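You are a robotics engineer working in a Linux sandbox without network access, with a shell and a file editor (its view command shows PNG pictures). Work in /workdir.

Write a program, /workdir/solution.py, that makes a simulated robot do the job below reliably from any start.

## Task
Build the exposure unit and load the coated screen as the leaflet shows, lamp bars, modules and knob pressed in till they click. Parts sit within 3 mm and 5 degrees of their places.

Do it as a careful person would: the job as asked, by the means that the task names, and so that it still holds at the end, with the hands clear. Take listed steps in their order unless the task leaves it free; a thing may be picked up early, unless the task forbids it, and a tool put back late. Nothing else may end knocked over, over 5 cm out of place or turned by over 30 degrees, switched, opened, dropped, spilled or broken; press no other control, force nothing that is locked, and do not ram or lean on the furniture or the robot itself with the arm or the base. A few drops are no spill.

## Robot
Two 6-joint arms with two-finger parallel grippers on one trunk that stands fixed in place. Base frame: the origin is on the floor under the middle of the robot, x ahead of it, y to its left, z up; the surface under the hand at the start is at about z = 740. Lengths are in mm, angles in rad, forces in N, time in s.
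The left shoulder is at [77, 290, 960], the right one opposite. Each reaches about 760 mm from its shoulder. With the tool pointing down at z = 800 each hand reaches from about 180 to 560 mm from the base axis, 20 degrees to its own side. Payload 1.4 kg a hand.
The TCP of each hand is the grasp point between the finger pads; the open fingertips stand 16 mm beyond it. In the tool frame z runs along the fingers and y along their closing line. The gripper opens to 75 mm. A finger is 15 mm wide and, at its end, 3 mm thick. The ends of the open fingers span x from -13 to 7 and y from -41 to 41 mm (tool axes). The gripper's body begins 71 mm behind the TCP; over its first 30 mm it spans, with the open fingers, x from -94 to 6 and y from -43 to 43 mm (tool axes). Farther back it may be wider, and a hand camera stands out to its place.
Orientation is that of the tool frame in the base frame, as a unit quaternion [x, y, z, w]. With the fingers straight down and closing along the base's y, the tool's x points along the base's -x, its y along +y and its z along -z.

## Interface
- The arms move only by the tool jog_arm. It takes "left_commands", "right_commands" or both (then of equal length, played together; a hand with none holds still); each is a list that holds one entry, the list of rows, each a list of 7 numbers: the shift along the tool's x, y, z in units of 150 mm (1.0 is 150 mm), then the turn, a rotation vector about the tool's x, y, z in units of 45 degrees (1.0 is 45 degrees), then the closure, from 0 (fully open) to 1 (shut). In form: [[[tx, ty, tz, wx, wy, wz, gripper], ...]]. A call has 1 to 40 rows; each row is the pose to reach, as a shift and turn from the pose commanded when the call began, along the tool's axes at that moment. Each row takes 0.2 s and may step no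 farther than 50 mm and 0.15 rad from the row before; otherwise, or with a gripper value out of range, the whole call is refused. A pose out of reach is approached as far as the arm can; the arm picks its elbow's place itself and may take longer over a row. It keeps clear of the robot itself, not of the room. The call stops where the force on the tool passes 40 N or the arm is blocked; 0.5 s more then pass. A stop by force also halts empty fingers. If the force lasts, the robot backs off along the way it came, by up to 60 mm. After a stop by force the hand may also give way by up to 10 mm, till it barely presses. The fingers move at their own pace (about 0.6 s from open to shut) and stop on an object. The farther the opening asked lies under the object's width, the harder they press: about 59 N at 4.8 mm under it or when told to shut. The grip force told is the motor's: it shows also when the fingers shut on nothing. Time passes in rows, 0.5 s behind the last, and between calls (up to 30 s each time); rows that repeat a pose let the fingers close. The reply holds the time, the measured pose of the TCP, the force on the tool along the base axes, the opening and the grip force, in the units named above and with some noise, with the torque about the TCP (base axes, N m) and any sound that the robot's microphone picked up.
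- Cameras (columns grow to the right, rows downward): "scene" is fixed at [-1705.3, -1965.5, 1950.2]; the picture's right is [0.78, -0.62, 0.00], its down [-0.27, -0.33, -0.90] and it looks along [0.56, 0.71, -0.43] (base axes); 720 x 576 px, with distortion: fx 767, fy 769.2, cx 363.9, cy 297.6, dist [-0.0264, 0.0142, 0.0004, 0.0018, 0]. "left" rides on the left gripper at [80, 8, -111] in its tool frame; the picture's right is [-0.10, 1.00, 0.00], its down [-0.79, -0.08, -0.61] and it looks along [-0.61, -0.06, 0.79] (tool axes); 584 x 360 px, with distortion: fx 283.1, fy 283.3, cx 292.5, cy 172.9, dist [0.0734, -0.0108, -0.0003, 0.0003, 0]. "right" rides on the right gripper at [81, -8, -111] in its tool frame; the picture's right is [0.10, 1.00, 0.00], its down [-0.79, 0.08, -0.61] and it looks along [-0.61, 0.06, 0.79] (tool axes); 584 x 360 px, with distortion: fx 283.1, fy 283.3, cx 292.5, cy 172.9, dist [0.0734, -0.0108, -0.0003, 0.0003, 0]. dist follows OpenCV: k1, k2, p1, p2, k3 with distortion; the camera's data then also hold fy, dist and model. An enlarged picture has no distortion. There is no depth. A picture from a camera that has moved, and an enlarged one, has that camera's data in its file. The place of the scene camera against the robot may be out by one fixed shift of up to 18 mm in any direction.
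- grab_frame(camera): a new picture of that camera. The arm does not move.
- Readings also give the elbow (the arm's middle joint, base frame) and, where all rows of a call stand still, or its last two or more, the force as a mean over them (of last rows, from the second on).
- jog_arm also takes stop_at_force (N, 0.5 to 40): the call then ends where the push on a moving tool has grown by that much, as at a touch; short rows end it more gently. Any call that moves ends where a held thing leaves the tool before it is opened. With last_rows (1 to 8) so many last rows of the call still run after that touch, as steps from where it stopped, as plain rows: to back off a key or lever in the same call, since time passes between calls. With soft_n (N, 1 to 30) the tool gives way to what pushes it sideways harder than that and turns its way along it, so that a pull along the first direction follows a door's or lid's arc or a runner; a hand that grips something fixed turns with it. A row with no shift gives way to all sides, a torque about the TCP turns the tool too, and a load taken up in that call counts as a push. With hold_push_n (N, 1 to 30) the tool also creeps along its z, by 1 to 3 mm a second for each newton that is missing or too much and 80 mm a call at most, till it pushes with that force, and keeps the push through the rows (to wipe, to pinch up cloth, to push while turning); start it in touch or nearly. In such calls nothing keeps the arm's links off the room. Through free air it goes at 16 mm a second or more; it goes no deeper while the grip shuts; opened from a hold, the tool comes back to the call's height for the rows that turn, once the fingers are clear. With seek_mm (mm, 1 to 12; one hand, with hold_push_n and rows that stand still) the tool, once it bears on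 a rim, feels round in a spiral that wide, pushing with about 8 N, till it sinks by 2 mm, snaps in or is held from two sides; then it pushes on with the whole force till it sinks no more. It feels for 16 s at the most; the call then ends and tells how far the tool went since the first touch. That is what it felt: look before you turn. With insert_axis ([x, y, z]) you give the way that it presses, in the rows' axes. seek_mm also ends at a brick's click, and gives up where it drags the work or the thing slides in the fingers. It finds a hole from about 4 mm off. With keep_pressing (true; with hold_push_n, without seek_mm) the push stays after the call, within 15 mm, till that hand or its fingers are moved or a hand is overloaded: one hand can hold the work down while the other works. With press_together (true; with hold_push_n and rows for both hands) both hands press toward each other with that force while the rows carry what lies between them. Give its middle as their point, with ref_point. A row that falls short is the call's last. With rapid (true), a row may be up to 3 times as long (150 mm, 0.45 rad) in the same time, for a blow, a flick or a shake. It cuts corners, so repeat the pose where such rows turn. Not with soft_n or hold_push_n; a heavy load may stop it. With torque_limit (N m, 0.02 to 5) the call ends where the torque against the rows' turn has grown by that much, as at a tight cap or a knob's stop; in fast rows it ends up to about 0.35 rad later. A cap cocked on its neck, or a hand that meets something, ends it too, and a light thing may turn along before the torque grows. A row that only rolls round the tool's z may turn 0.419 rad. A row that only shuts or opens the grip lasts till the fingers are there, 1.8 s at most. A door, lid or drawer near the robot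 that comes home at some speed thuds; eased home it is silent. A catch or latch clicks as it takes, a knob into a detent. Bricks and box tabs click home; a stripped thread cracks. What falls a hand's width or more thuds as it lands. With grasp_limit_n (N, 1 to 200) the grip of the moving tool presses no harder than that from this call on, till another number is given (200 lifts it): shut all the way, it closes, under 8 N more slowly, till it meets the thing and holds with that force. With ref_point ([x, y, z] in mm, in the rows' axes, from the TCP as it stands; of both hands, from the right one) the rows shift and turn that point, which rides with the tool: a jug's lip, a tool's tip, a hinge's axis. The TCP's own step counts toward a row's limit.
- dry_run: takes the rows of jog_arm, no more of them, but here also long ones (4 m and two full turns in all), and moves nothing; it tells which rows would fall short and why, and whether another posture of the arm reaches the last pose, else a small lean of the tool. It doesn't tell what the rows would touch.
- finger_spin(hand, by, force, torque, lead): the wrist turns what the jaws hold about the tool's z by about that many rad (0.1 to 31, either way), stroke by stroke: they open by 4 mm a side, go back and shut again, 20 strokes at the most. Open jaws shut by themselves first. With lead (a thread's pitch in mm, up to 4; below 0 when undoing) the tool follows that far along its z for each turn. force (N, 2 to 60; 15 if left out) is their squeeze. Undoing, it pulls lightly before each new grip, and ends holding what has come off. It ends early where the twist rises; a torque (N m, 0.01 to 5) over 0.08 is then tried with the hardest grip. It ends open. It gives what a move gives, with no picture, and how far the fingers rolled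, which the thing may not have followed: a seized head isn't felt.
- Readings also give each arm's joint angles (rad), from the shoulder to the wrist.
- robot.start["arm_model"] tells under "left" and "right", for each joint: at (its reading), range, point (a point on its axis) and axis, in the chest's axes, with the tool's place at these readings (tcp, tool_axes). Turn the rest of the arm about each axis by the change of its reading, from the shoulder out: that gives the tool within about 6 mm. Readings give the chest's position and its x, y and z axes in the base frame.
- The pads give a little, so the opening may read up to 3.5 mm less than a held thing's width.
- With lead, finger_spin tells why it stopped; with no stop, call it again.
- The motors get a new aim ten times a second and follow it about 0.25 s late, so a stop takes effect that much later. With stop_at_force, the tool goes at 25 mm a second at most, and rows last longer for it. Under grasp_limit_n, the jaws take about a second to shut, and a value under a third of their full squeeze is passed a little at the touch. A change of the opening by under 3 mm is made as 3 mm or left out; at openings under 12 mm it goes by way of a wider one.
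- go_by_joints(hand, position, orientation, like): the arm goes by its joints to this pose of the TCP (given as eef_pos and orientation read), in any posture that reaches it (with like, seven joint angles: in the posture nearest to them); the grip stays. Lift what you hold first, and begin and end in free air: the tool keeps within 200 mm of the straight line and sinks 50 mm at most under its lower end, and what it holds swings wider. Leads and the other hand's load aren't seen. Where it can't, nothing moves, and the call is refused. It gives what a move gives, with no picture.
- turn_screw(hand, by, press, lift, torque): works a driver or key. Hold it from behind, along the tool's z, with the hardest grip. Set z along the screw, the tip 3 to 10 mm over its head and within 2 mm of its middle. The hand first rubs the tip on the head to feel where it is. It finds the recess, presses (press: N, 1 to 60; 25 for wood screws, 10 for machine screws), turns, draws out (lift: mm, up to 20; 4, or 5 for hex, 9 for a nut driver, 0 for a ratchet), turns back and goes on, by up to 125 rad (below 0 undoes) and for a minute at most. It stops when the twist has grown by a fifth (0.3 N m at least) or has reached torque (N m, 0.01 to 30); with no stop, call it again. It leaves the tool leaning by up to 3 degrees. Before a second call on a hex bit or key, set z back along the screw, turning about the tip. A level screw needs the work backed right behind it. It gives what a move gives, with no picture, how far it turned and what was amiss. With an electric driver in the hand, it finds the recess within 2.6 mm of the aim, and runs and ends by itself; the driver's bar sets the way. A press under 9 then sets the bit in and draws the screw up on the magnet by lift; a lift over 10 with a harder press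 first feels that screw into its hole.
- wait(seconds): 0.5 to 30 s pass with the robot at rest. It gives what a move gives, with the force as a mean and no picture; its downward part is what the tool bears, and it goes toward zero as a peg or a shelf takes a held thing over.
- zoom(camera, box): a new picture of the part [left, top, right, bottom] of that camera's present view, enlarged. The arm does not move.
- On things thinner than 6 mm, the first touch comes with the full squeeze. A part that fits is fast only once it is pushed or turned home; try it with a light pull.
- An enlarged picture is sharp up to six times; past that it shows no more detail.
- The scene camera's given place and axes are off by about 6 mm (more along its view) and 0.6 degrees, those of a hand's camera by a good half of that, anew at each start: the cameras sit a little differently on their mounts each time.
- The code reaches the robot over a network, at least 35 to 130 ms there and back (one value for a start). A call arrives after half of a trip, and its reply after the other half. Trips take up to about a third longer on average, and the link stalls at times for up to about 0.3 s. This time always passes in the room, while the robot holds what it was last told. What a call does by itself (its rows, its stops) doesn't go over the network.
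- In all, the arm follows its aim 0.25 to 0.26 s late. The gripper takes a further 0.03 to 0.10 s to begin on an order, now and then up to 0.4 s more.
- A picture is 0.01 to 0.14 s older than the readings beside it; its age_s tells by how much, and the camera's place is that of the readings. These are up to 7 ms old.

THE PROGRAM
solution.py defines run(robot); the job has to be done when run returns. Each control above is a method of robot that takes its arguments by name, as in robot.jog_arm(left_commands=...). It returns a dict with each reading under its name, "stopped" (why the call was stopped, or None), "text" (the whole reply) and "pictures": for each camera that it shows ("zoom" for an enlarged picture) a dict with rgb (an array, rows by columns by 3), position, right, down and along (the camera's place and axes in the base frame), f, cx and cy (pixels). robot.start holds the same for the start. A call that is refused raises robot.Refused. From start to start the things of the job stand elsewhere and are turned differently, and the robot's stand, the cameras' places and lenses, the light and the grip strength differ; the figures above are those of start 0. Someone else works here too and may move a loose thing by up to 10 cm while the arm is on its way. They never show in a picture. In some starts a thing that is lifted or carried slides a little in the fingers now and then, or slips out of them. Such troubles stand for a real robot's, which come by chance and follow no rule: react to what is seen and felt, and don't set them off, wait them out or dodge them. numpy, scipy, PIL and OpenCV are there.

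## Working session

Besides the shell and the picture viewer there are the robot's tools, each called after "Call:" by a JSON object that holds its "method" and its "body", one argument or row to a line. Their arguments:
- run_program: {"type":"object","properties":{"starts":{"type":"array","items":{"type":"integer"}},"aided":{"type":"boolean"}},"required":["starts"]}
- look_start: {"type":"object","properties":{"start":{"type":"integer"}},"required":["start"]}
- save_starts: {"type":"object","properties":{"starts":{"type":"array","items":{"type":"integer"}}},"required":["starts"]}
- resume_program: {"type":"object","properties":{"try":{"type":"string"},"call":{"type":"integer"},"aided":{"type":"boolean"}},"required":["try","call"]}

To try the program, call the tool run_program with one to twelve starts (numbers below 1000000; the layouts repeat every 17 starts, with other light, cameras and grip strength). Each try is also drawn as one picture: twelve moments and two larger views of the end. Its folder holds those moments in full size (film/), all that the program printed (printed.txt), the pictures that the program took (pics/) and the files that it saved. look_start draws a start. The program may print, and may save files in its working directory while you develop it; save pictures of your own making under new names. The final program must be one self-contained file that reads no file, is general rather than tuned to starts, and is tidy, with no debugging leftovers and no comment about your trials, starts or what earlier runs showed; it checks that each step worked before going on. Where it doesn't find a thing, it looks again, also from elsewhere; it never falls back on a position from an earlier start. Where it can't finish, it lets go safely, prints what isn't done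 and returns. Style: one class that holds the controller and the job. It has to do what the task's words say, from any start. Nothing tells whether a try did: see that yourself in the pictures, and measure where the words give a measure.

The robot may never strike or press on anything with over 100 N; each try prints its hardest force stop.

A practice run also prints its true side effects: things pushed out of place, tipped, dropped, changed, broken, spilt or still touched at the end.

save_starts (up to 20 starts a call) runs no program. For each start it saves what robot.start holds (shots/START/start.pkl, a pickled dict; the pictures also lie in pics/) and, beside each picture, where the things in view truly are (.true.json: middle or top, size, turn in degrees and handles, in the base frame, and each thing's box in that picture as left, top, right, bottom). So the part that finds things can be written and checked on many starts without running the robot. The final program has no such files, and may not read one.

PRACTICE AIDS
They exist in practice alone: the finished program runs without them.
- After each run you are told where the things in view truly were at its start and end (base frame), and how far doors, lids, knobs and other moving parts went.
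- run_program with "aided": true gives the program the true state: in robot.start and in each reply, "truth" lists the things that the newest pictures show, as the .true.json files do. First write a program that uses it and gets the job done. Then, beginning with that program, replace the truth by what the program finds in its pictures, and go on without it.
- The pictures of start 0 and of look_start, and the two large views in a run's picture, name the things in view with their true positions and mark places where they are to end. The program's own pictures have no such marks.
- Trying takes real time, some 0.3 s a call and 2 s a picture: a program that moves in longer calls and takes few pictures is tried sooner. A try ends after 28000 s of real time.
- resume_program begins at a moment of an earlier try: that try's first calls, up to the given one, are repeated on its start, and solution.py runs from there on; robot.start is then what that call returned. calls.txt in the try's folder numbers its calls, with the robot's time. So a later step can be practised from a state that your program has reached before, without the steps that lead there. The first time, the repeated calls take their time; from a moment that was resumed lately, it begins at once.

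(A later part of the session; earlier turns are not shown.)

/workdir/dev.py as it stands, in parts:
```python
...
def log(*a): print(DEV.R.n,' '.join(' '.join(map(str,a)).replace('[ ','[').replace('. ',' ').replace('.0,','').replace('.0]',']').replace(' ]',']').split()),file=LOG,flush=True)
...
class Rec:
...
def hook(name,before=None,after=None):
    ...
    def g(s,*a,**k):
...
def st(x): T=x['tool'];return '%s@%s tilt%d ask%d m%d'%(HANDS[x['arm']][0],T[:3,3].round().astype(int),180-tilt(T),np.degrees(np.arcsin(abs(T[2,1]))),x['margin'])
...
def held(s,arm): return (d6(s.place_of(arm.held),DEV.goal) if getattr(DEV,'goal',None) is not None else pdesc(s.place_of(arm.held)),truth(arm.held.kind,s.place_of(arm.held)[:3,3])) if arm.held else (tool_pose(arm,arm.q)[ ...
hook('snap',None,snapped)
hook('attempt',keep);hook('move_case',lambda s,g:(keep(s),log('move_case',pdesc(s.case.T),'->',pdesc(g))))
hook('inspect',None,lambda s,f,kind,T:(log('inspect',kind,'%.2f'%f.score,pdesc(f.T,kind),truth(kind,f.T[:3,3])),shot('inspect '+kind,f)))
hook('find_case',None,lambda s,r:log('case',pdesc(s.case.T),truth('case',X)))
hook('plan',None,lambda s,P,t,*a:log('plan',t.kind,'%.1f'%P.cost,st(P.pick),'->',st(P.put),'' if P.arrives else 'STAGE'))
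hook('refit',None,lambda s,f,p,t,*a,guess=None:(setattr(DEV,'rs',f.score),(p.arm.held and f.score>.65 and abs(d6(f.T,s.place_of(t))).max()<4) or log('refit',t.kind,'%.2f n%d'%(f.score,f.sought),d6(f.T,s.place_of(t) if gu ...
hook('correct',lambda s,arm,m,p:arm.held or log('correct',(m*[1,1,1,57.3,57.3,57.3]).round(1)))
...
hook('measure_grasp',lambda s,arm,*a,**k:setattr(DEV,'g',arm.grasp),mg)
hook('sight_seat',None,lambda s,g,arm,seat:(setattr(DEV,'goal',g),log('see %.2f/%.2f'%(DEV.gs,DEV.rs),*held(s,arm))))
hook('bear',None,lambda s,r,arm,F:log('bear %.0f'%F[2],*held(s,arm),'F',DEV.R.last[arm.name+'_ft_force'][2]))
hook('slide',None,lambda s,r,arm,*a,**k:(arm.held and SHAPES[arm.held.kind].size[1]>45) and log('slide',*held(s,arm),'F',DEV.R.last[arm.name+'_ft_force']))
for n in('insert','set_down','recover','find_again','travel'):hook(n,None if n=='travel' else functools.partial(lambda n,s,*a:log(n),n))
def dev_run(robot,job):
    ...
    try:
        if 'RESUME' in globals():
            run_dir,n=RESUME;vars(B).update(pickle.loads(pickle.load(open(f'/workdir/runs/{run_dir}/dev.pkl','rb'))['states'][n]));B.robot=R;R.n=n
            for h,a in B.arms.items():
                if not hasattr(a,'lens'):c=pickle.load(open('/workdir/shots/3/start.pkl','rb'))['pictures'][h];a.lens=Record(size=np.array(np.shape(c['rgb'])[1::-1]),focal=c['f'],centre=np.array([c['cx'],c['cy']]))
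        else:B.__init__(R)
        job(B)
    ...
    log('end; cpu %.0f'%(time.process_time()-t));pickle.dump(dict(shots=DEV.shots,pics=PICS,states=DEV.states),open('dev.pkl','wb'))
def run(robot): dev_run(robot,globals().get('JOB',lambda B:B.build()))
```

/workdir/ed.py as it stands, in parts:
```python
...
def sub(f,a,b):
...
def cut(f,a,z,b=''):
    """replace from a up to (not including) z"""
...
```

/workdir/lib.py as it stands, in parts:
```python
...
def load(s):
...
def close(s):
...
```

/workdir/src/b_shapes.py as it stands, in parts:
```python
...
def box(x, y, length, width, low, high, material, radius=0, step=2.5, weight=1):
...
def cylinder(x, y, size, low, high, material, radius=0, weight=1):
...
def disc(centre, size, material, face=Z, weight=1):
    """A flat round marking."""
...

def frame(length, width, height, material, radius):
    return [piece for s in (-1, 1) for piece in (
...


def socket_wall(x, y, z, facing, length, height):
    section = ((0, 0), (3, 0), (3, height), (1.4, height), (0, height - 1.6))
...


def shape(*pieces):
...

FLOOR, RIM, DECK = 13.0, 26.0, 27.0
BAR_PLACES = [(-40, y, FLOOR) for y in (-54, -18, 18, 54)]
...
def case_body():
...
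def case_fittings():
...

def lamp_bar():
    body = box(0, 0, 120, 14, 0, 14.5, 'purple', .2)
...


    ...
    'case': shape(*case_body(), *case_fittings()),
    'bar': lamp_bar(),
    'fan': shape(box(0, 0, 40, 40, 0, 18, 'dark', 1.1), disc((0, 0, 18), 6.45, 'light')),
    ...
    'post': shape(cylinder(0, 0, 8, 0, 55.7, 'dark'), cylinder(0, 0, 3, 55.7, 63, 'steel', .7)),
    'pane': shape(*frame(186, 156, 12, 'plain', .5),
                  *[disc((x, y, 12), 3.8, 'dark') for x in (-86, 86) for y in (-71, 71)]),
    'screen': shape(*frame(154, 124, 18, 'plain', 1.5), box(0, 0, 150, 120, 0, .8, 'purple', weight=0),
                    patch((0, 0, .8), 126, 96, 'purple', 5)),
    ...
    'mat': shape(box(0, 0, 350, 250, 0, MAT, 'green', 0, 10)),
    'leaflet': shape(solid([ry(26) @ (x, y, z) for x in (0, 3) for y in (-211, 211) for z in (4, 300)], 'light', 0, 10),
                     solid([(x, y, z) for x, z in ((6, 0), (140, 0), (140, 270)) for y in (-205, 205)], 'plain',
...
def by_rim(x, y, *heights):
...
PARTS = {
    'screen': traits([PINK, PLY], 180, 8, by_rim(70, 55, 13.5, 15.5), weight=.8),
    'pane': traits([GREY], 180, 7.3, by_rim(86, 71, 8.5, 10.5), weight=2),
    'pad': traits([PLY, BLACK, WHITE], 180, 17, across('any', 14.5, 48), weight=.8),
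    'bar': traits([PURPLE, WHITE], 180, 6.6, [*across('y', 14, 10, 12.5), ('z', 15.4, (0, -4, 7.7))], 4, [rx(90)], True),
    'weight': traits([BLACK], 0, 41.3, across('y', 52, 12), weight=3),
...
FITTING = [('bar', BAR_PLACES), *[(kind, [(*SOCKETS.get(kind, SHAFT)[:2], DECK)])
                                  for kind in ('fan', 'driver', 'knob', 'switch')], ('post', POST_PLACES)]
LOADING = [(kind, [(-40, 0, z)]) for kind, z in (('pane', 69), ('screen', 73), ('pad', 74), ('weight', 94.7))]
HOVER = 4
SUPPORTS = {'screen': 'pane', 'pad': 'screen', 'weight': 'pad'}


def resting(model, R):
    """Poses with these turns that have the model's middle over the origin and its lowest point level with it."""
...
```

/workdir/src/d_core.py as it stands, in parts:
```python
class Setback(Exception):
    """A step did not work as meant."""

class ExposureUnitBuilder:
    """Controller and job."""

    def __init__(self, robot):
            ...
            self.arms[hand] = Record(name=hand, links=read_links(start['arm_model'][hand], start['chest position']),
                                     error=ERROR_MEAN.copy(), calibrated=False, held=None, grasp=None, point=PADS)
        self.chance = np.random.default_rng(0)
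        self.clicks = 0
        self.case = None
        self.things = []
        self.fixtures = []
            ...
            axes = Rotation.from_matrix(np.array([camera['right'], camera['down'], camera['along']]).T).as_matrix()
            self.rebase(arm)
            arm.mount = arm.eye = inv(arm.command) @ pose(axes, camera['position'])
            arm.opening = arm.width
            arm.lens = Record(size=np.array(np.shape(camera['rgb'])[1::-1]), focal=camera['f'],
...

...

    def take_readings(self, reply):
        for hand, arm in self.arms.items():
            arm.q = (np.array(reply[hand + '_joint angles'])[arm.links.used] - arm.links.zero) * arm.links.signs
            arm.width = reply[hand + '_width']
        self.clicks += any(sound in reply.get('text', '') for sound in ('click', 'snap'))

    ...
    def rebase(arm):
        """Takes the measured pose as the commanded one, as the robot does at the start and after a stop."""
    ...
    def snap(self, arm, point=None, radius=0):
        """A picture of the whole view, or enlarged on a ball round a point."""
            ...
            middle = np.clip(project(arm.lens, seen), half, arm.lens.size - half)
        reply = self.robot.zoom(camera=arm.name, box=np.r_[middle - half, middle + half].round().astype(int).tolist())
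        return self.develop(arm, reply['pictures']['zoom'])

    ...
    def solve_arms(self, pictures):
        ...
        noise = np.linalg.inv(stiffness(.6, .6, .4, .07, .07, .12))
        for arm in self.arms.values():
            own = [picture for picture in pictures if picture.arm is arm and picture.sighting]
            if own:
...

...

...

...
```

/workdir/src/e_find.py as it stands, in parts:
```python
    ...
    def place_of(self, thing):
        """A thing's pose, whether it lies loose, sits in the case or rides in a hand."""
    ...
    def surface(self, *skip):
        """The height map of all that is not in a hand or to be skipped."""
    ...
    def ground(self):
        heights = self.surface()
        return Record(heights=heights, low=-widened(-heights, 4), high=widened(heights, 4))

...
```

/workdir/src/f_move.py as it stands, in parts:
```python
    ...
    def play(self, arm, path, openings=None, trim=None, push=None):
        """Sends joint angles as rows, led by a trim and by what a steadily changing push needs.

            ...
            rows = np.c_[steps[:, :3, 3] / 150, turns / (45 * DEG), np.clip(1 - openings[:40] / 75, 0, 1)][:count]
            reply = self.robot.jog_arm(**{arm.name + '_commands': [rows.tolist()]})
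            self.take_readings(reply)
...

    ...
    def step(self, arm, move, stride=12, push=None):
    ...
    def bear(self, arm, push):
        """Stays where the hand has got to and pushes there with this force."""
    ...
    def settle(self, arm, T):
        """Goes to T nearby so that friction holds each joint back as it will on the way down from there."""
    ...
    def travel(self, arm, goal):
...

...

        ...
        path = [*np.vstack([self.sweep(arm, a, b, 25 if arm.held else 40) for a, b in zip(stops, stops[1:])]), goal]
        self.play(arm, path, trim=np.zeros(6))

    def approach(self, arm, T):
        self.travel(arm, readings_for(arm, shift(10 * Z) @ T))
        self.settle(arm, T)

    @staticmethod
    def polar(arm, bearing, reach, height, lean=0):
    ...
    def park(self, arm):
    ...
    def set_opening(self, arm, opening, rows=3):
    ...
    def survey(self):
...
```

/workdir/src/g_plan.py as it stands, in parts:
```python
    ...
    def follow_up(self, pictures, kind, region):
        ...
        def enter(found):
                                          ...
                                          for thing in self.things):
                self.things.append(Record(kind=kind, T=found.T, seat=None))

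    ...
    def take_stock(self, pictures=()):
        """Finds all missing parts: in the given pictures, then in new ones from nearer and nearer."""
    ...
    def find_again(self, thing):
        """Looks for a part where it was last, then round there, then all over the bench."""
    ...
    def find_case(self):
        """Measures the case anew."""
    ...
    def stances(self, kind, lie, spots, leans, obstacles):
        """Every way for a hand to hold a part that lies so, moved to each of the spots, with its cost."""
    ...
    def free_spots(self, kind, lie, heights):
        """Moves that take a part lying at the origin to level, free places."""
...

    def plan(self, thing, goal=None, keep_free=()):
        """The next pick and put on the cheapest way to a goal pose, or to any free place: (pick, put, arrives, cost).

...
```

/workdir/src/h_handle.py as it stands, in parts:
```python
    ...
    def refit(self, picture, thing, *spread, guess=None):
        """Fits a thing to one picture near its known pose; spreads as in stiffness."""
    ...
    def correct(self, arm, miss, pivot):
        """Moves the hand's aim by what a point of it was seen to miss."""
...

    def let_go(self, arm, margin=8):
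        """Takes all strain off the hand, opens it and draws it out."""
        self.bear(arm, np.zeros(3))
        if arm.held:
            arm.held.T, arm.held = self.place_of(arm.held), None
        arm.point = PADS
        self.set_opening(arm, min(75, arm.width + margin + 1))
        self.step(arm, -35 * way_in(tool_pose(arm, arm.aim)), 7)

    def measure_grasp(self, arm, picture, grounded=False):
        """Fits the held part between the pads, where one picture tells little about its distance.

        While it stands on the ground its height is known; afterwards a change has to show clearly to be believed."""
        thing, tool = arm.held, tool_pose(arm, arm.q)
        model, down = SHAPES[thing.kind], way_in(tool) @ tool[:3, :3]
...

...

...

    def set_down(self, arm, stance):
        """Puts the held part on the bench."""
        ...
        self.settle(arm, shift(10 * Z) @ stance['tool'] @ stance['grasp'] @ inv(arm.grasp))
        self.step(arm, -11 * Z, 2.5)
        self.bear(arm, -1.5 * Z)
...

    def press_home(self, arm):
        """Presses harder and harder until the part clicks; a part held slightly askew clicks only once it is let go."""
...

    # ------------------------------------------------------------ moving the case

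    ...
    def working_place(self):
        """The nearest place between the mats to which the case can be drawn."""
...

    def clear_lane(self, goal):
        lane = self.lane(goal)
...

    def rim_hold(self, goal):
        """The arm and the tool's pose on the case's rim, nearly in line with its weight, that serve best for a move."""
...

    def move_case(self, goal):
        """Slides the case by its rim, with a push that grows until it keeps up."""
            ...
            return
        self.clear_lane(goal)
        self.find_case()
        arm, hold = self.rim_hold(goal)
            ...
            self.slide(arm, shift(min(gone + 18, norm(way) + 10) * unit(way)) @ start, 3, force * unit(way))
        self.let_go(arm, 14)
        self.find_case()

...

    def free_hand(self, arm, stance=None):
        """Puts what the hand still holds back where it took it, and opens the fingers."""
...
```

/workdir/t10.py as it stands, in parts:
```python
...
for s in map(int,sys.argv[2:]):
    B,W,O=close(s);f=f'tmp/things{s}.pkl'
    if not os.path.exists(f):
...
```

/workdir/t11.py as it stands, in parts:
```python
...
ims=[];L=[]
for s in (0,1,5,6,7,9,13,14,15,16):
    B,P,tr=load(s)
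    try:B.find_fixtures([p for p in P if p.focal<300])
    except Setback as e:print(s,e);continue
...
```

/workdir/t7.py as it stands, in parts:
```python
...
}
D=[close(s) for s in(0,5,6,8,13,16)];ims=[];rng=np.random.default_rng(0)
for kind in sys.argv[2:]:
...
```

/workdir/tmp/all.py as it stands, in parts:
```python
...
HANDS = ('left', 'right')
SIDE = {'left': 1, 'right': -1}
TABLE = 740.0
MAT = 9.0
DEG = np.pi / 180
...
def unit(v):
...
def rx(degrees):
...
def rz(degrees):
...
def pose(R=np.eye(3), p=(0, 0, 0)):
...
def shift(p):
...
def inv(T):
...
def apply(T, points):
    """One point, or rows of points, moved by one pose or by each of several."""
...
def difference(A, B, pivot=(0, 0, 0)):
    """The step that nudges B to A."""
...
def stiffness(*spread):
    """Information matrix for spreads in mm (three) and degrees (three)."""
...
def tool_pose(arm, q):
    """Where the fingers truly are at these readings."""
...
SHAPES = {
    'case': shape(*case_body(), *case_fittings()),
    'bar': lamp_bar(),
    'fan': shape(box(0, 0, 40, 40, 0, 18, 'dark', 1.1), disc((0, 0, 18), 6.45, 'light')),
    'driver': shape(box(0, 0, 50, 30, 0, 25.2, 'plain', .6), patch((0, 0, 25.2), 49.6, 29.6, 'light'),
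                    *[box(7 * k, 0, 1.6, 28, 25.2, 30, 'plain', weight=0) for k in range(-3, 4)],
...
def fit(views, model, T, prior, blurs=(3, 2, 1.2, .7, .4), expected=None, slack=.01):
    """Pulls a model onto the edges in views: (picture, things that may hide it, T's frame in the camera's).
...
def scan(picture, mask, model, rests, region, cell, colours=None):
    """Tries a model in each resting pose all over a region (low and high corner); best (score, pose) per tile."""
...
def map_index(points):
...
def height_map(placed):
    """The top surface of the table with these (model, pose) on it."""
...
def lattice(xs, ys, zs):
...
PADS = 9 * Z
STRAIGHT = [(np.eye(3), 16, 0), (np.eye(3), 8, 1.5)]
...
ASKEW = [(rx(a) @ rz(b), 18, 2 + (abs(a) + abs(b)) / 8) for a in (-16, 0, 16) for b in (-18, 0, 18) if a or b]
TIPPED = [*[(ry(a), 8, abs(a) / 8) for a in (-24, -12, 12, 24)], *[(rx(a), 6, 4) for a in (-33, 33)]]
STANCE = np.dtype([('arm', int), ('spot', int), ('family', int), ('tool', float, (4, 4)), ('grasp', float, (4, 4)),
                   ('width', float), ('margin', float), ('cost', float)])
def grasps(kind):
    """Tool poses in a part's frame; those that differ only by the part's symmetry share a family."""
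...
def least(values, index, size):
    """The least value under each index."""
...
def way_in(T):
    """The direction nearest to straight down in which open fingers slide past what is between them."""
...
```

View /workdir/m.png

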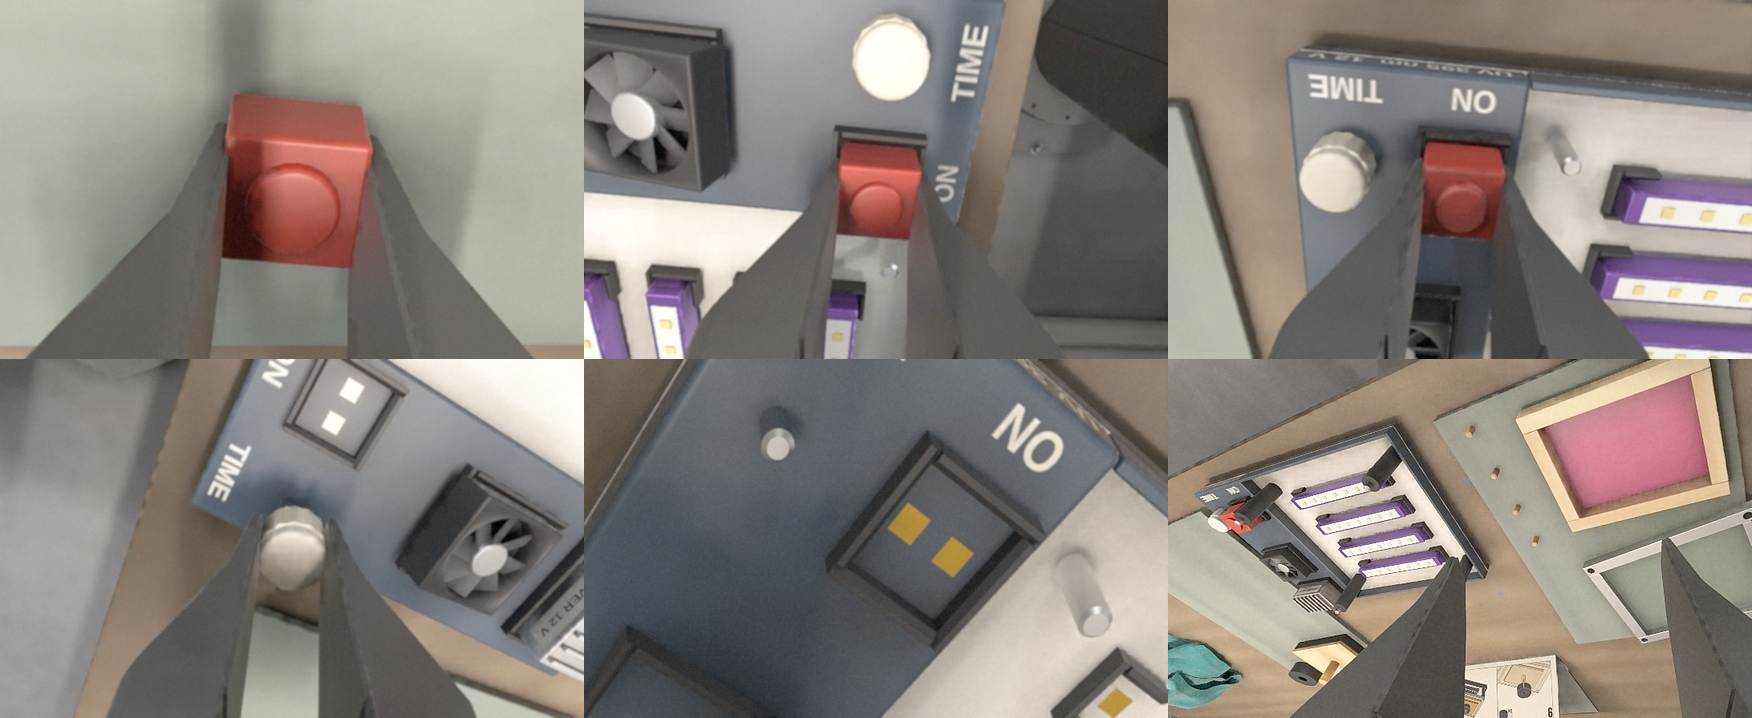

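```bash
cd /workdir && sed -i 's/\[p for p in P if p.focal<300\]/[p for p in P if p.kind==P[0].kind]/' t11.py && python3 t11.py | cut -c1-200 | sed 's/np.float64//g; s/array//g'
```

```text
0 the work mats are not in view
1 the work mats are not in view
5 the work mats are not in view
6 the work mats are not in view
7 the work mats are not in view
9 the work mats are not in view
13 the work mats are not in view
14 the work mats are not in view
15 the work mats are not in view
16 the work mats are not in viewTraceback (most recent call last):
  File "/workdir/t11.py", line 13, in <module>
    mont(ims,4,labels=L)
    ~~~~^^^^^^^^^^^^^^^^
  File "/workdir/lib.py", line 17, in mont
    h=max(i.shape[0] for i in ims);w=max(i.shape[1] for i in ims)
ValueError: max() iterable argument is empty
```

```bash
cd /workdir && cat > t12.py <<'P'
from lib import *
import lib
for name,(B,P) in (('009',load(0)[:2]),('010',close(0)[:2])):
    print(name,[(getattr(p,'kind',0),p.arm.name[0],round(p.focal)) for p in P][:16]);y=B.case.T[1,3]
    views=[(p,[],inv(p.T)) for p in P]
    for hand in HANDS:
        region = np.array([[360, -115], [590, 115]]) + [0, y + 290 * SIDE[hand]]
        for p in P:
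            if p.arm.name==hand:
                for sc,T in scan(p,p.mask,SHAPES['mat'],pose(rz(np.arange(-15,16,3)),-6*Z),region,5)[:1]:
                    f=fit(views,SHAPES['mat'],T,stiffness(50,50,.1,.05,.05,10),(8,4,2));print(hand,'%.2f %.2f'%(sc,f.score),f.T[:3,3])
P
python3 t12.py
```

```text
009 [('survey', 'l', 290), ('survey', 'l', 290), ('survey', 'l', 290), ('survey', 'l', 290), ('survey', 'l', 290), ('survey', 'l', 290), ('cal', 'l', 438), ('cal', 'l', 438), ('cal', 'l', 438), ('cal', 'l', 438), ('cal', 'l', 438), ('cal', 'l', 438), ('cal', 'l', 438), ('cal', 'l', 438), ('survey', 'r', 290), ('survey', 'r', 290)]
left 0.41 0.11 [443.36 246.47 739.96]
left 0.42 0.10 [465.72 416.47 739.99]
right 0.49 0.11 [ 588.77 -186.19  739.98]
010 [(0, 'l', 290), (0, 'l', 290), (0, 'l', 290), (0, 'l', 290), (0, 'l', 290), (0, 'l', 290), (0, 'r', 290), (0, 'r', 290), (0, 'r', 290), (0, 'r', 290), (0, 'r', 290), (0, 'r', 290)]
left 0.57 0.73 [450.82 349.23 740.04]
left 0.42 0.73 [450.82 349.23 740.04]
left 0.44 0.73 [450.89 349.24 740.03]
left 0.50 0.73 [450.86 349.23 740.03]
right 0.58 0.62 [ 353.47 -241.99  740.04]
right 0.69 0.72 [ 452.47 -242.14  739.96]
right 0.49 0.72 [ 452.47 -242.14  739.96]
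right 0.47 0.62 [ 353.22 -241.99  740.04]
right 0.51 0.72 [ 452.46 -242.12  739.96]
right 0.48 0.72 [ 452.46 -242.14  739.96]
```

```bash
cd /workdir && python3 - <<'P'
s=open('t11.py').read()
s=s.replace("(0,1,5,6,7,9,13,14,15,16)","(0,5,6,8,13,16)").replace("load(s)","close(s)").replace("[p for p in P if p.kind==P[0].kind]","P")
open('t11.py','w').write(s)
P
python3 t11.py | cut -c1-220 | sed 's/np.float64//g; s/array//g'
```

```text
0 [('leaflet', ([662., -17.]), (-3.0)), ('mat', ([451., 349.]), (0.0)), ('mat', ([ 452., -242.]), (-0.0))]
5 [('leaflet', ([721., 184.]), (-2.0)), ('mat', ([490., 529.]), (-1.0)), ('mat', ([489., -85.]), (-2.0))]
6 [('leaflet', ([ 739., -106.]), (-2.0)), ('mat', ([508., 289.]), (-0.0)), ('mat', ([ 495., -318.]), (-4.0))]
8 [('leaflet', ([717.,  49.]), (-1.0)), ('mat', ([503., 362.]), (1.0)), ('mat', ([ 502., -271.]), (-3.0))]
13 [('leaflet', ([676.,  24.]), (7.0)), ('mat', ([447., 333.]), (-2.0)), ('mat', ([ 439., -261.]), (-6.0))]
16 [('leaflet', ([723., -61.]), (4.0)), ('mat', ([506., 325.]), (-1.0)), ('mat', ([ 494., -292.]), (1.0))]
```

View /workdir/m.png

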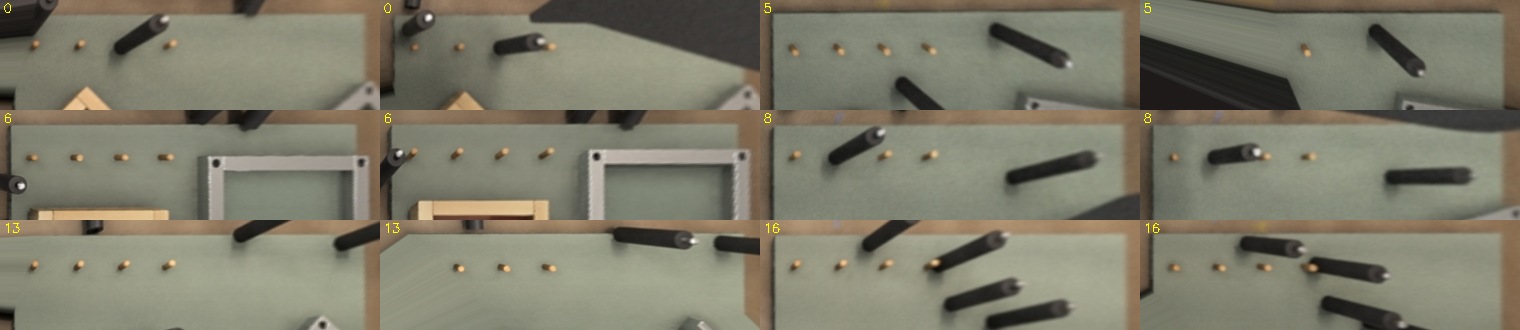

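```bash
cd /workdir && python3 - <<'P'
from ed import *
# shapes
sub('b_shapes.py',"def lamp_bar():","""def pane(x=0, z=0):
    return [*frame(186, 156, 12, 'plain', .5, x, z),
            *[disc((x + u, v, z + 12), 3.8, 'dark') for u in (-86, 86) for v in (-71, 71)]]


def lamp_bar():""")
cut('b_shapes.py',"def frame(","def socket_wall","""def frame(length, width, height, material, radius, x=0, z=0):
    return [piece for s in (-1, 1) for piece in (
        box(x, s * (width / 2 - 7), length, 14, z, z + height, material, radius, 5),
        box(x + s * (length / 2 - 7), 0, 14, width, z, z + height, material, radius, 5))]


""")
cut('b_shapes.py',"    'pane': shape(*frame","    'screen': shape","    'pane': shape(*pane()),\n")
sub('b_shapes.py',"    'bar': lamp_bar(),","    'unit': shape(*case_body(), *case_fittings(), *pane(-40, PANE)),\n    'bar': lamp_bar(),")
sub('b_shapes.py',"FLOOR, RIM, DECK = 13.0, 26.0, 27.0","FLOOR, RIM, DECK, PANE = 13.0, 26.0, 27.0, 67.8")
sub('b_shapes.py',"(('pane', 69), ('screen', 73), ('pad', 74), ('weight', 94.7))","(('pane', PANE), ('screen', 70.8), ('pad', 72.3), ('weight', 93.6))")
sub('b_shapes.py',"SUPPORTS = {'screen': 'pane', 'pad': 'screen', 'weight': 'pad'}\n","")
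sub('b_shapes.py',"180, 8, by_rim(70, 55, 13.5, 15.5), weight=.8)","180, 9, by_rim(70, 55, 15.5, 17), weight=1)")
sub('b_shapes.py',"10.5), weight=2)","10.5), weight=2.7)")
sub('b_shapes.py',"48), weight=.8)","48), weight=.7)")
sub('b_shapes.py',"    'leaflet': shape(","    'pegs': shape(*[cylinder(x, -93, 3.5, MAT, 21, 'gold') for x in range(-158, 0, 45)]),\n    'leaflet': shape(")
sub('e_find.py',"        for arm in self.arms.values():\n            arm.mat_colour","        self.fixtures += [Record(kind='pegs', T=mat.T, seat=None) for mat in mats if mat.T[1, 3] > y]\n        for arm in self.arms.values():\n            arm.mat_colour")
sub('e_find.py',"        heights = self.surface()\n","        heights = self.surface(*(fixture for fixture in self.fixtures if fixture.kind == 'pegs'))\n")
# resync after stops
sub('d_core.py',"held=None, grasp=None, point=PADS)","astray=False, held=None, point=PADS)")
sub('d_core.py',"        self.clicks = 0\n","        self.clicks = 0\n        self.setbacks = 0\n")
sub('d_core.py',"            arm.q = (np.array(reply[hand + '_joint angles'])[arm.links.used] - arm.links.zero) * arm.links.signs\n","            arm.angles = list(reply[hand + '_joint angles'])\n            arm.q = (np.array(arm.angles)[arm.links.used] - arm.links.zero) * arm.links.signs\n")
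sub('d_core.py',"    def take_readings(self, reply):","""    def call(self, control, **arguments):
        try:
            return getattr(self.robot, control)(**arguments)
        except self.robot.Refused as refusal:
            raise Setback(f'{control} was refused: {refusal}') from refusal

    def take_readings(self, reply):""")
sub('d_core.py',"reply = self.robot.zoom(camera","reply = self.call('zoom', camera")
sub('f_move.py',"reply = self.robot.jog_arm(**","reply = self.call('jog_arm', **")
sub('f_move.py',"                self.rebase(arm)\n","                self.rebase(arm)\n                arm.astray = True\n")
sub('f_move.py',"""        self.play(arm, path, trim=np.zeros(6))

    def approach""","""        self.play(arm, path, trim=np.zeros(6))
        if arm.astray and not arm.held:
            arm.astray = False
            self.take_readings(self.call('go_by_joints', hand=arm.name, position=arm.command[:3, 3].tolist(), like=arm.angles,
                                         orientation=Rotation.from_matrix(arm.command[:3, :3]).as_quat().tolist()))

    def approach""")
# planner with several seats
cut('g_plan.py',"    def plan(self",None,'''    def plan(self, thing, seats, keep_free, detours):
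        """The next pick and put on the cheapest way to one of the seats or, without seats, to a free place.

        With detours, a part that no one grasp serves at both ends is set down in between and taken anew."""
        kind, here, size = thing.kind, np.eye(4)[None], 2 * grasps(thing.kind).family.max() + 2
        obstacles, small = self.obstacles(thing), SHAPES[kind].size[1] < 45
        around = Record(near=obstacles.near, wide=obstacles.wide, far=self.obstacles().far)
        picks = self.stances(kind, thing.T, here, STRAIGHT + ASKEW * int(norm(SHAPES[kind].size) < 66), around)
        picks['cost'] += 2 * self.setbacks * self.chance.random(len(picks))
        puts, ends = np.zeros(0, STANCE), []
        for seat in seats:
            puts = np.r_[puts, self.stances(kind, self.case.T @ seat, here, [(np.eye(3), 8, 0)], obstacles)]
            ends += [seat] * (len(puts) - len(ends))
        puts['cost'] *= 2

        def totals(stances):
            return stances['cost'] + least(puts['cost'], puts['family'], size)[stances['family']]

        if detours:
            heights = np.maximum(obstacles.heights, height_map(keep_free))
            for R in [np.eye(3), rx(90)][:1 + (small and thing.T[2, 2] < .7)]:
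                lie = resting(SHAPES[kind], R)
                spots = self.free_spots(kind, lie, heights)
                level = self.stances(kind, lie, spots, STRAIGHT[:1], obstacles)
                onward = least(totals(level) if seats else level['cost'], level['spot'], len(spots))
                if small and kind != 'post' and thing.T[2, 2] < .7:
                    level = np.r_[level, self.stances(kind, lie, spots, TIPPED, obstacles)]
                level['cost'] += onward[level['spot']] + 3.5
                puts = np.r_[puts, level]
        if not np.isfinite(totals(picks)).any():
            return Record(thing=thing, cost=np.inf)
        pick = picks[totals(picks).argmin()]
        best = np.where(puts['family'] == pick['family'], puts['cost'], np.inf).argmin()
        pick['grasp'] = puts[best]['grasp']
        return Record(thing=thing, cost=totals(picks).min(), arm=self.arms[HANDS[pick['arm']]], pick=pick, put=puts[best],
                      seat=ends[best] if best < len(ends) else None)

    def choose(self, things, seats, keep_free):
        """The plan for the handiest of some parts."""
        plans = sorted((self.plan(thing, seats, keep_free, False) for thing in things), key=lambda plan: plan.cost)
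        for plan in plans:
            if plan.cost > 7:
                plan = self.plan(plan.thing, seats, keep_free, True)
            if np.isfinite(plan.cost):
                return plan
        raise Setback(f'there is no way to take the {things[0].kind}')

''')
cut('h_handle.py',"    def let_go(self","    def measure_grasp",'''    def let_go(self, arm, margin=8):
        """Opens the fingers and draws them out."""
        if arm.held:
            arm.held.T, arm.held = self.place_of(arm.held), None
        self.set_opening(arm, min(75, arm.width + margin + 2))
        arm.point = PADS
        self.step(arm, -35 * way_in(tool_pose(arm, arm.aim)), 7, np.zeros(3))

    def land(self, arm, move):
        """Lowers the held part onto what is under it, and hands its weight over."""
        self.step(arm, move, 2.5)
        self.play(arm, [arm.aim] * 2, push=np.zeros(3))

''')
cut('h_handle.py',"        self.step(arm, -11 * Z, 2.5)","    def press_home",'''        self.land(arm, -12.5 * Z)
        self.let_go(arm, stance['margin'])

    def sight_seat(self, arm, thing, seat, base):
        """Looks at a part and its place together; returns that place, measured on a base, and the picture."""
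        picture = self.snap(arm, self.place_of(thing)[:3, 3], max(norm(SHAPES[thing.kind].size[:2]) / 2 + 45,
                                                                  120 * (base.kind == 'unit')))
        if arm.held:
            self.measure_grasp(arm, picture)
        found = self.refit(picture, base, 5, 5, 1, .3, .3, 2)
        if found.score < .55:
            raise Setback(f'the {base.kind} is no longer where it was')
        return found.T @ inv(self.place_of(base)) @ self.case.T @ seat, picture

    def line_up(self, arm, seat, base, aside):
        """Steers the held part by sight to just over its place, and returns how far over."""
        thing, part = arm.held, PARTS[arm.held.kind]
        foot = lattice([-.5, .5], [-.5, .5], [0]) * SHAPES[thing.kind].size * bool(part.period)
        for look in range(7):
            goal = shift((part.entry + HOVER) * Z + aside) @ self.sight_seat(arm, thing, seat, base)[0]
            off = apply(goal, foot) - apply(self.place_of(thing), foot)
            if norm(off[:, :2], axis=1).max() < .5 + .15 * look and np.abs(off[:, 2]).max() < 3:
                return HOVER - off[:, 2].mean()
            miss = difference(goal, self.place_of(thing))
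            self.correct(arm, miss * (1 if norm(miss[:3]) > 4 else .6), arm.grasp[:3, 3])
        return HOVER

''')
cut('h_handle.py',"    def press_home","    # ------------------------------------------------------------ moving the case",'''    def press_home(self, arm, clicks, most):
        """Presses harder and harder until the part clicks; one held slightly askew clicks only as it is let go."""
        for force in np.linspace(9, most, 5):
            if self.clicks == clicks:
                self.bear(arm, -force * Z)
        self.bear(arm, -4 * Z)
        self.bear(arm, np.zeros(3))
        if self.clicks == clicks:
            self.set_opening(arm, arm.width + 6)
            self.step(arm, 3 * Z)
        if self.clicks == clicks:
            self.set_opening(arm, 0)
        return self.clicks > clicks

    def lower(self, arm, seat):
        """Steers a part that has play in its place down to the very middle of it."""
        thing, landed = arm.held, 0
        for _ in range(12):
            miss = difference(self.sight_seat(arm, thing, seat, self.case)[0], self.place_of(thing))[:3]
            height, aside = -miss[2], .6 * miss * [1, 1, 0]
            if height > 11:
                self.step(arm, aside - 9 * Z, 2.5)
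                continue
            if landed and norm(miss[:2]) < .6 + .15 * landed:
                return
            if landed:
                self.step(arm, 9 * Z, 3, PARTS[thing.kind].weight * Z)
                self.correct(arm, np.r_[aside - 2 * Z, 0, 0, 0], PADS)
            self.land(arm, -7 * Z if landed else aside - (max(height, 0) + 1.5) * Z)
            landed += 1

    def insert(self, arm, seat):
        """Puts the held part into its place; where it lands on the rim, that tells its true distance for the next try."""
        thing, part, clicks, most = arm.held, PARTS[arm.held.kind], self.clicks, 26
        base = next(other for other in self.things if other.kind == 'pad') if thing.kind == 'weight' else self.case
        self.approach(arm, shift((part.entry + 15) * Z) @ self.case.T @ seat @ inv(arm.grasp))
        ahead = unit(np.cross(tool_pose(arm, arm.q)[:3, 1], Z))
        for along, across in ((0, 0), (0, 0), (1, 0), (-1, 0), (0, 1), (0, -1), (2, 0), (-2, 0)):
            gap = self.line_up(arm, seat, base, 1.1 * (along * ahead + across * np.cross(Z, ahead)))
            self.step(arm, -(gap + 7.5) * Z, 2)
            if part.clicks:
                self.bear(arm, -4 * Z)
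            goal = self.sight_seat(arm, thing, seat, base)[0]
            *aside, height = (inv(goal) @ self.place_of(thing))[:3, 3]
            if height > part.entry - (1.8 if part.clicks else 3) and not (part.clicks and norm(aside) < 1.2):
                ray = arm.eye[:3, 3] - arm.grasp[:3, 3]
                ray /= tool_pose(arm, arm.q)[2, :3] @ ray
                arm.grasp = shift(np.clip(part.entry - .5 - height, -3, 3) * ray) @ arm.grasp
            elif part.clicks:
                self.step(arm, -max(height, 0) * Z, 4)
                if self.press_home(arm, clicks, most):
                    return
                most = min(most + 3, 33)
            elif self.case.kind == 'unit':
                return self.lower(arm, seat)
            else:
                return self.land(arm, -(max(height, 0) + 1.5) * Z)
            self.bear(arm, part.weight * Z)
            self.step(arm, (part.entry + HOVER + 4 - (inv(goal) @ self.place_of(thing))[2, 3]) * Z, 4)
            self.settle(arm, shift((part.entry + HOVER) * Z) @ goal @ inv(arm.grasp))
        raise Setback(f'the {thing.kind} does not go in')

    def check_seated(self, arm, thing):
        """Looks whether a part that has been let go sits in its place."""
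        goal, picture = self.sight_seat(arm, thing, thing.seat, self.case)
        spread = {'post': (.5, .5, 5, .5, .5, 1), 'weight': (3, 3, .5, .5, .5, 1)}.get(thing.kind, (3, 3, 3, 2, 2, 3))
        found = self.refit(picture, thing, *spread, guess=goal)
        off = difference(found.T, goal, SHAPES[thing.kind].centre)
        if found.score < .5 or norm(off[:2]) > 2.4 or off[2] > 3 or norm(off[3:]) > 3.5 * DEG:
            thing.T, thing.seat = found.T, None
            raise Setback(f'the {thing.kind} does not sit in its place')

''')
sub('h_handle.py',"        self.let_go(arm, 14)\n        self.find_case()","        self.bear(arm, np.zeros(3))\n        self.let_go(arm, 13)\n        self.find_case()")
cut('h_handle.py',"    def free_hand(self",None,'''    def free_hand(self, arm):
        """Puts what the hand still holds back where it took it, and opens the fingers."""
        if arm.opening > 3 and not arm.held:
            return
        self.set_opening(arm, arm.opening, 1)
        if arm.held and arm.source and arm.opening < 3 and arm.width > 6:
            source, arm.source = arm.source, None
            self.step(arm, 25 * Z, 5, PARTS[arm.held.kind].weight * Z)
            self.set_down(arm, source.pick)
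        else:
            self.bear(arm, np.zeros(3))
            self.let_go(arm, 14)

    def persist(self, action, *arguments):
        """Does an action; after a setback it frees the hands, looks how things stand and tries again."""
        for self.setbacks in range(6):
            try:
                if self.setbacks:
                    for arm in self.arms.values():
                        self.free_hand(arm)
                    self.find_case()
                    for thing in [thing for thing in self.things if thing.unsure and thing.seat is None]:
                        self.find_again(thing)
                return action(*arguments)
            except Setback as setback:
                print(f'Trying again, as {setback}.')
        raise Failure

    def advance(self, wanted, seats=(), keep_free=()):
        """Takes the handiest of the loose parts that are wanted one hop toward a seat, or out of the way."""
        self.take_stock()
        things = [thing for thing in self.things if thing.seat is None and wanted(thing)]
        if not things:
            if seats:
                raise Setback('a part is not to be found')
            return
        things[0].unsure = True
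        plan = self.choose(things, seats, keep_free)
        thing, arm, things[0].unsure = plan.thing, plan.arm, False
        thing.unsure, arm.source = True, plan
        self.pick(arm, thing, plan.pick)
        if plan.seat is None:
            self.set_down(arm, plan.put)
            self.find_again(thing)
            return
        self.insert(arm, plan.seat)
        thing.seat, arm.source = plan.seat, None
        self.let_go(arm)
        if not PARTS[thing.kind].clicks:
            self.check_seated(arm, thing)

    def open_seats(self, kind, places):
        taken = [thing.seat[:3, 3] for thing in self.things if thing.kind == kind and thing.seat is not None]
        return [shift(place) for place in places if all(norm(place - other) > 10 for other in taken)]

    def install(self, steps):
        for kind, places in steps:
            for _ in range(5 + 3 * len(places)):
                if self.open_seats(kind, places):
                    self.persist(lambda: self.advance(lambda thing: thing.kind == kind, self.open_seats(kind, places)))
            if self.open_seats(kind, places):
                raise Failure

    def shift_case(self, goal):
        """Clears the way of the case and slides it there."""
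        if norm((goal - self.case.T)[:2, 3]) < 15:
            return
        lane = self.lane(goal)
        swept = height_map(lane)

        def blocks(thing):
            return thing.seat is None and swept[map_index(apply(thing.T, SHAPES[thing.kind].edges['point']))].max() > TABLE + 1

        for _ in range(12):
            if any(map(blocks, self.things)):
                self.persist(self.advance, blocks, (), lane)
        self.persist(self.slide_case, goal)

    def build(self):
        self.take_stock(self.survey())
        home = self.case.T
        self.shift_case(self.working_place())
        self.install(FITTING)
        self.shift_case(home)
        self.install(LOADING[:1])
        self.case.kind = 'unit'
        self.install(LOADING[1:])

    def run(self):
        try:
            self.build()
        except Setback as setback:
            print(f'Giving up, as {setback}.')
        except Failure:
            print('Giving up.')
        for arm in list(self.arms.values()) * 3:
            try:
                self.free_hand(arm)
                self.park(arm)
            except Setback as setback:
                print(f'While clearing the hands, {setback}.')
        undone = [f'{len(self.open_seats(*step))} x {step[0]}' for step in FITTING + LOADING if self.open_seats(*step)]
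        print('Not in place: ' + ', '.join(undone) if undone else 'The unit is built and the screen is loaded.')


def run(robot):
    ExposureUnitBuilder(robot).run()
''')
cut('h_handle.py',"    def clear_lane(self","    def rim_hold")
sub('h_handle.py',"    def move_case(self, goal):","    def slide_case(self, goal):")
sub('h_handle.py',"""        self.clear_lane(goal)
""","")
sub('d_core.py','''class ExposureUnitBuilder:''','''class Failure(Exception):
    """A step did not work however often it was tried."""


class ExposureUnitBuilder:''')
s=open('src/g_plan.py').read().replace("T=found.T, seat=None)","T=found.T, seat=None, unsure=False)");open('src/g_plan.py','w').write(s)
s=open('dev.py').read()
s=s.replace("hook('attempt',keep);hook('move_case',","hook('advance',keep);hook('shift_case',")
s=s.replace("hook('plan',None,lambda s,P,t,*a:log('plan',t.kind,'%.1f'%P.cost,st(P.pick),'->',st(P.put),'' if P.arrives else 'STAGE'))","hook('choose',None,lambda s,P,*a:log('plan',P.thing.kind,'%.1f'%P.cost,st(P.pick),'->',st(P.put),'' if P.seat is not None else 'STAGE'))")
s=s.replace("lambda s,g,arm,seat:(setattr(DEV,'goal',g),log(","lambda s,g,arm,*a:(setattr(DEV,'goal',g[0]),arm.held and log(")
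s=s.replace("'recover','find_again'","'find_again'")
i=s.index("hook('slide'");s=s[:i]+s[s.index("\n",i)+1:]
i=s.index("            for h,a in B.arms.items()");s=s[:i]+s[s.index("        else:B.__init__"):]
s=s.replace("lambda B:B.build()","lambda B:B.run()").replace("(p.arm.held and f.score>.65","(t is s.case and f.score>.65")
open('dev.py','w').write(s)
P
./mk.sh
```

```text
(no output)
```

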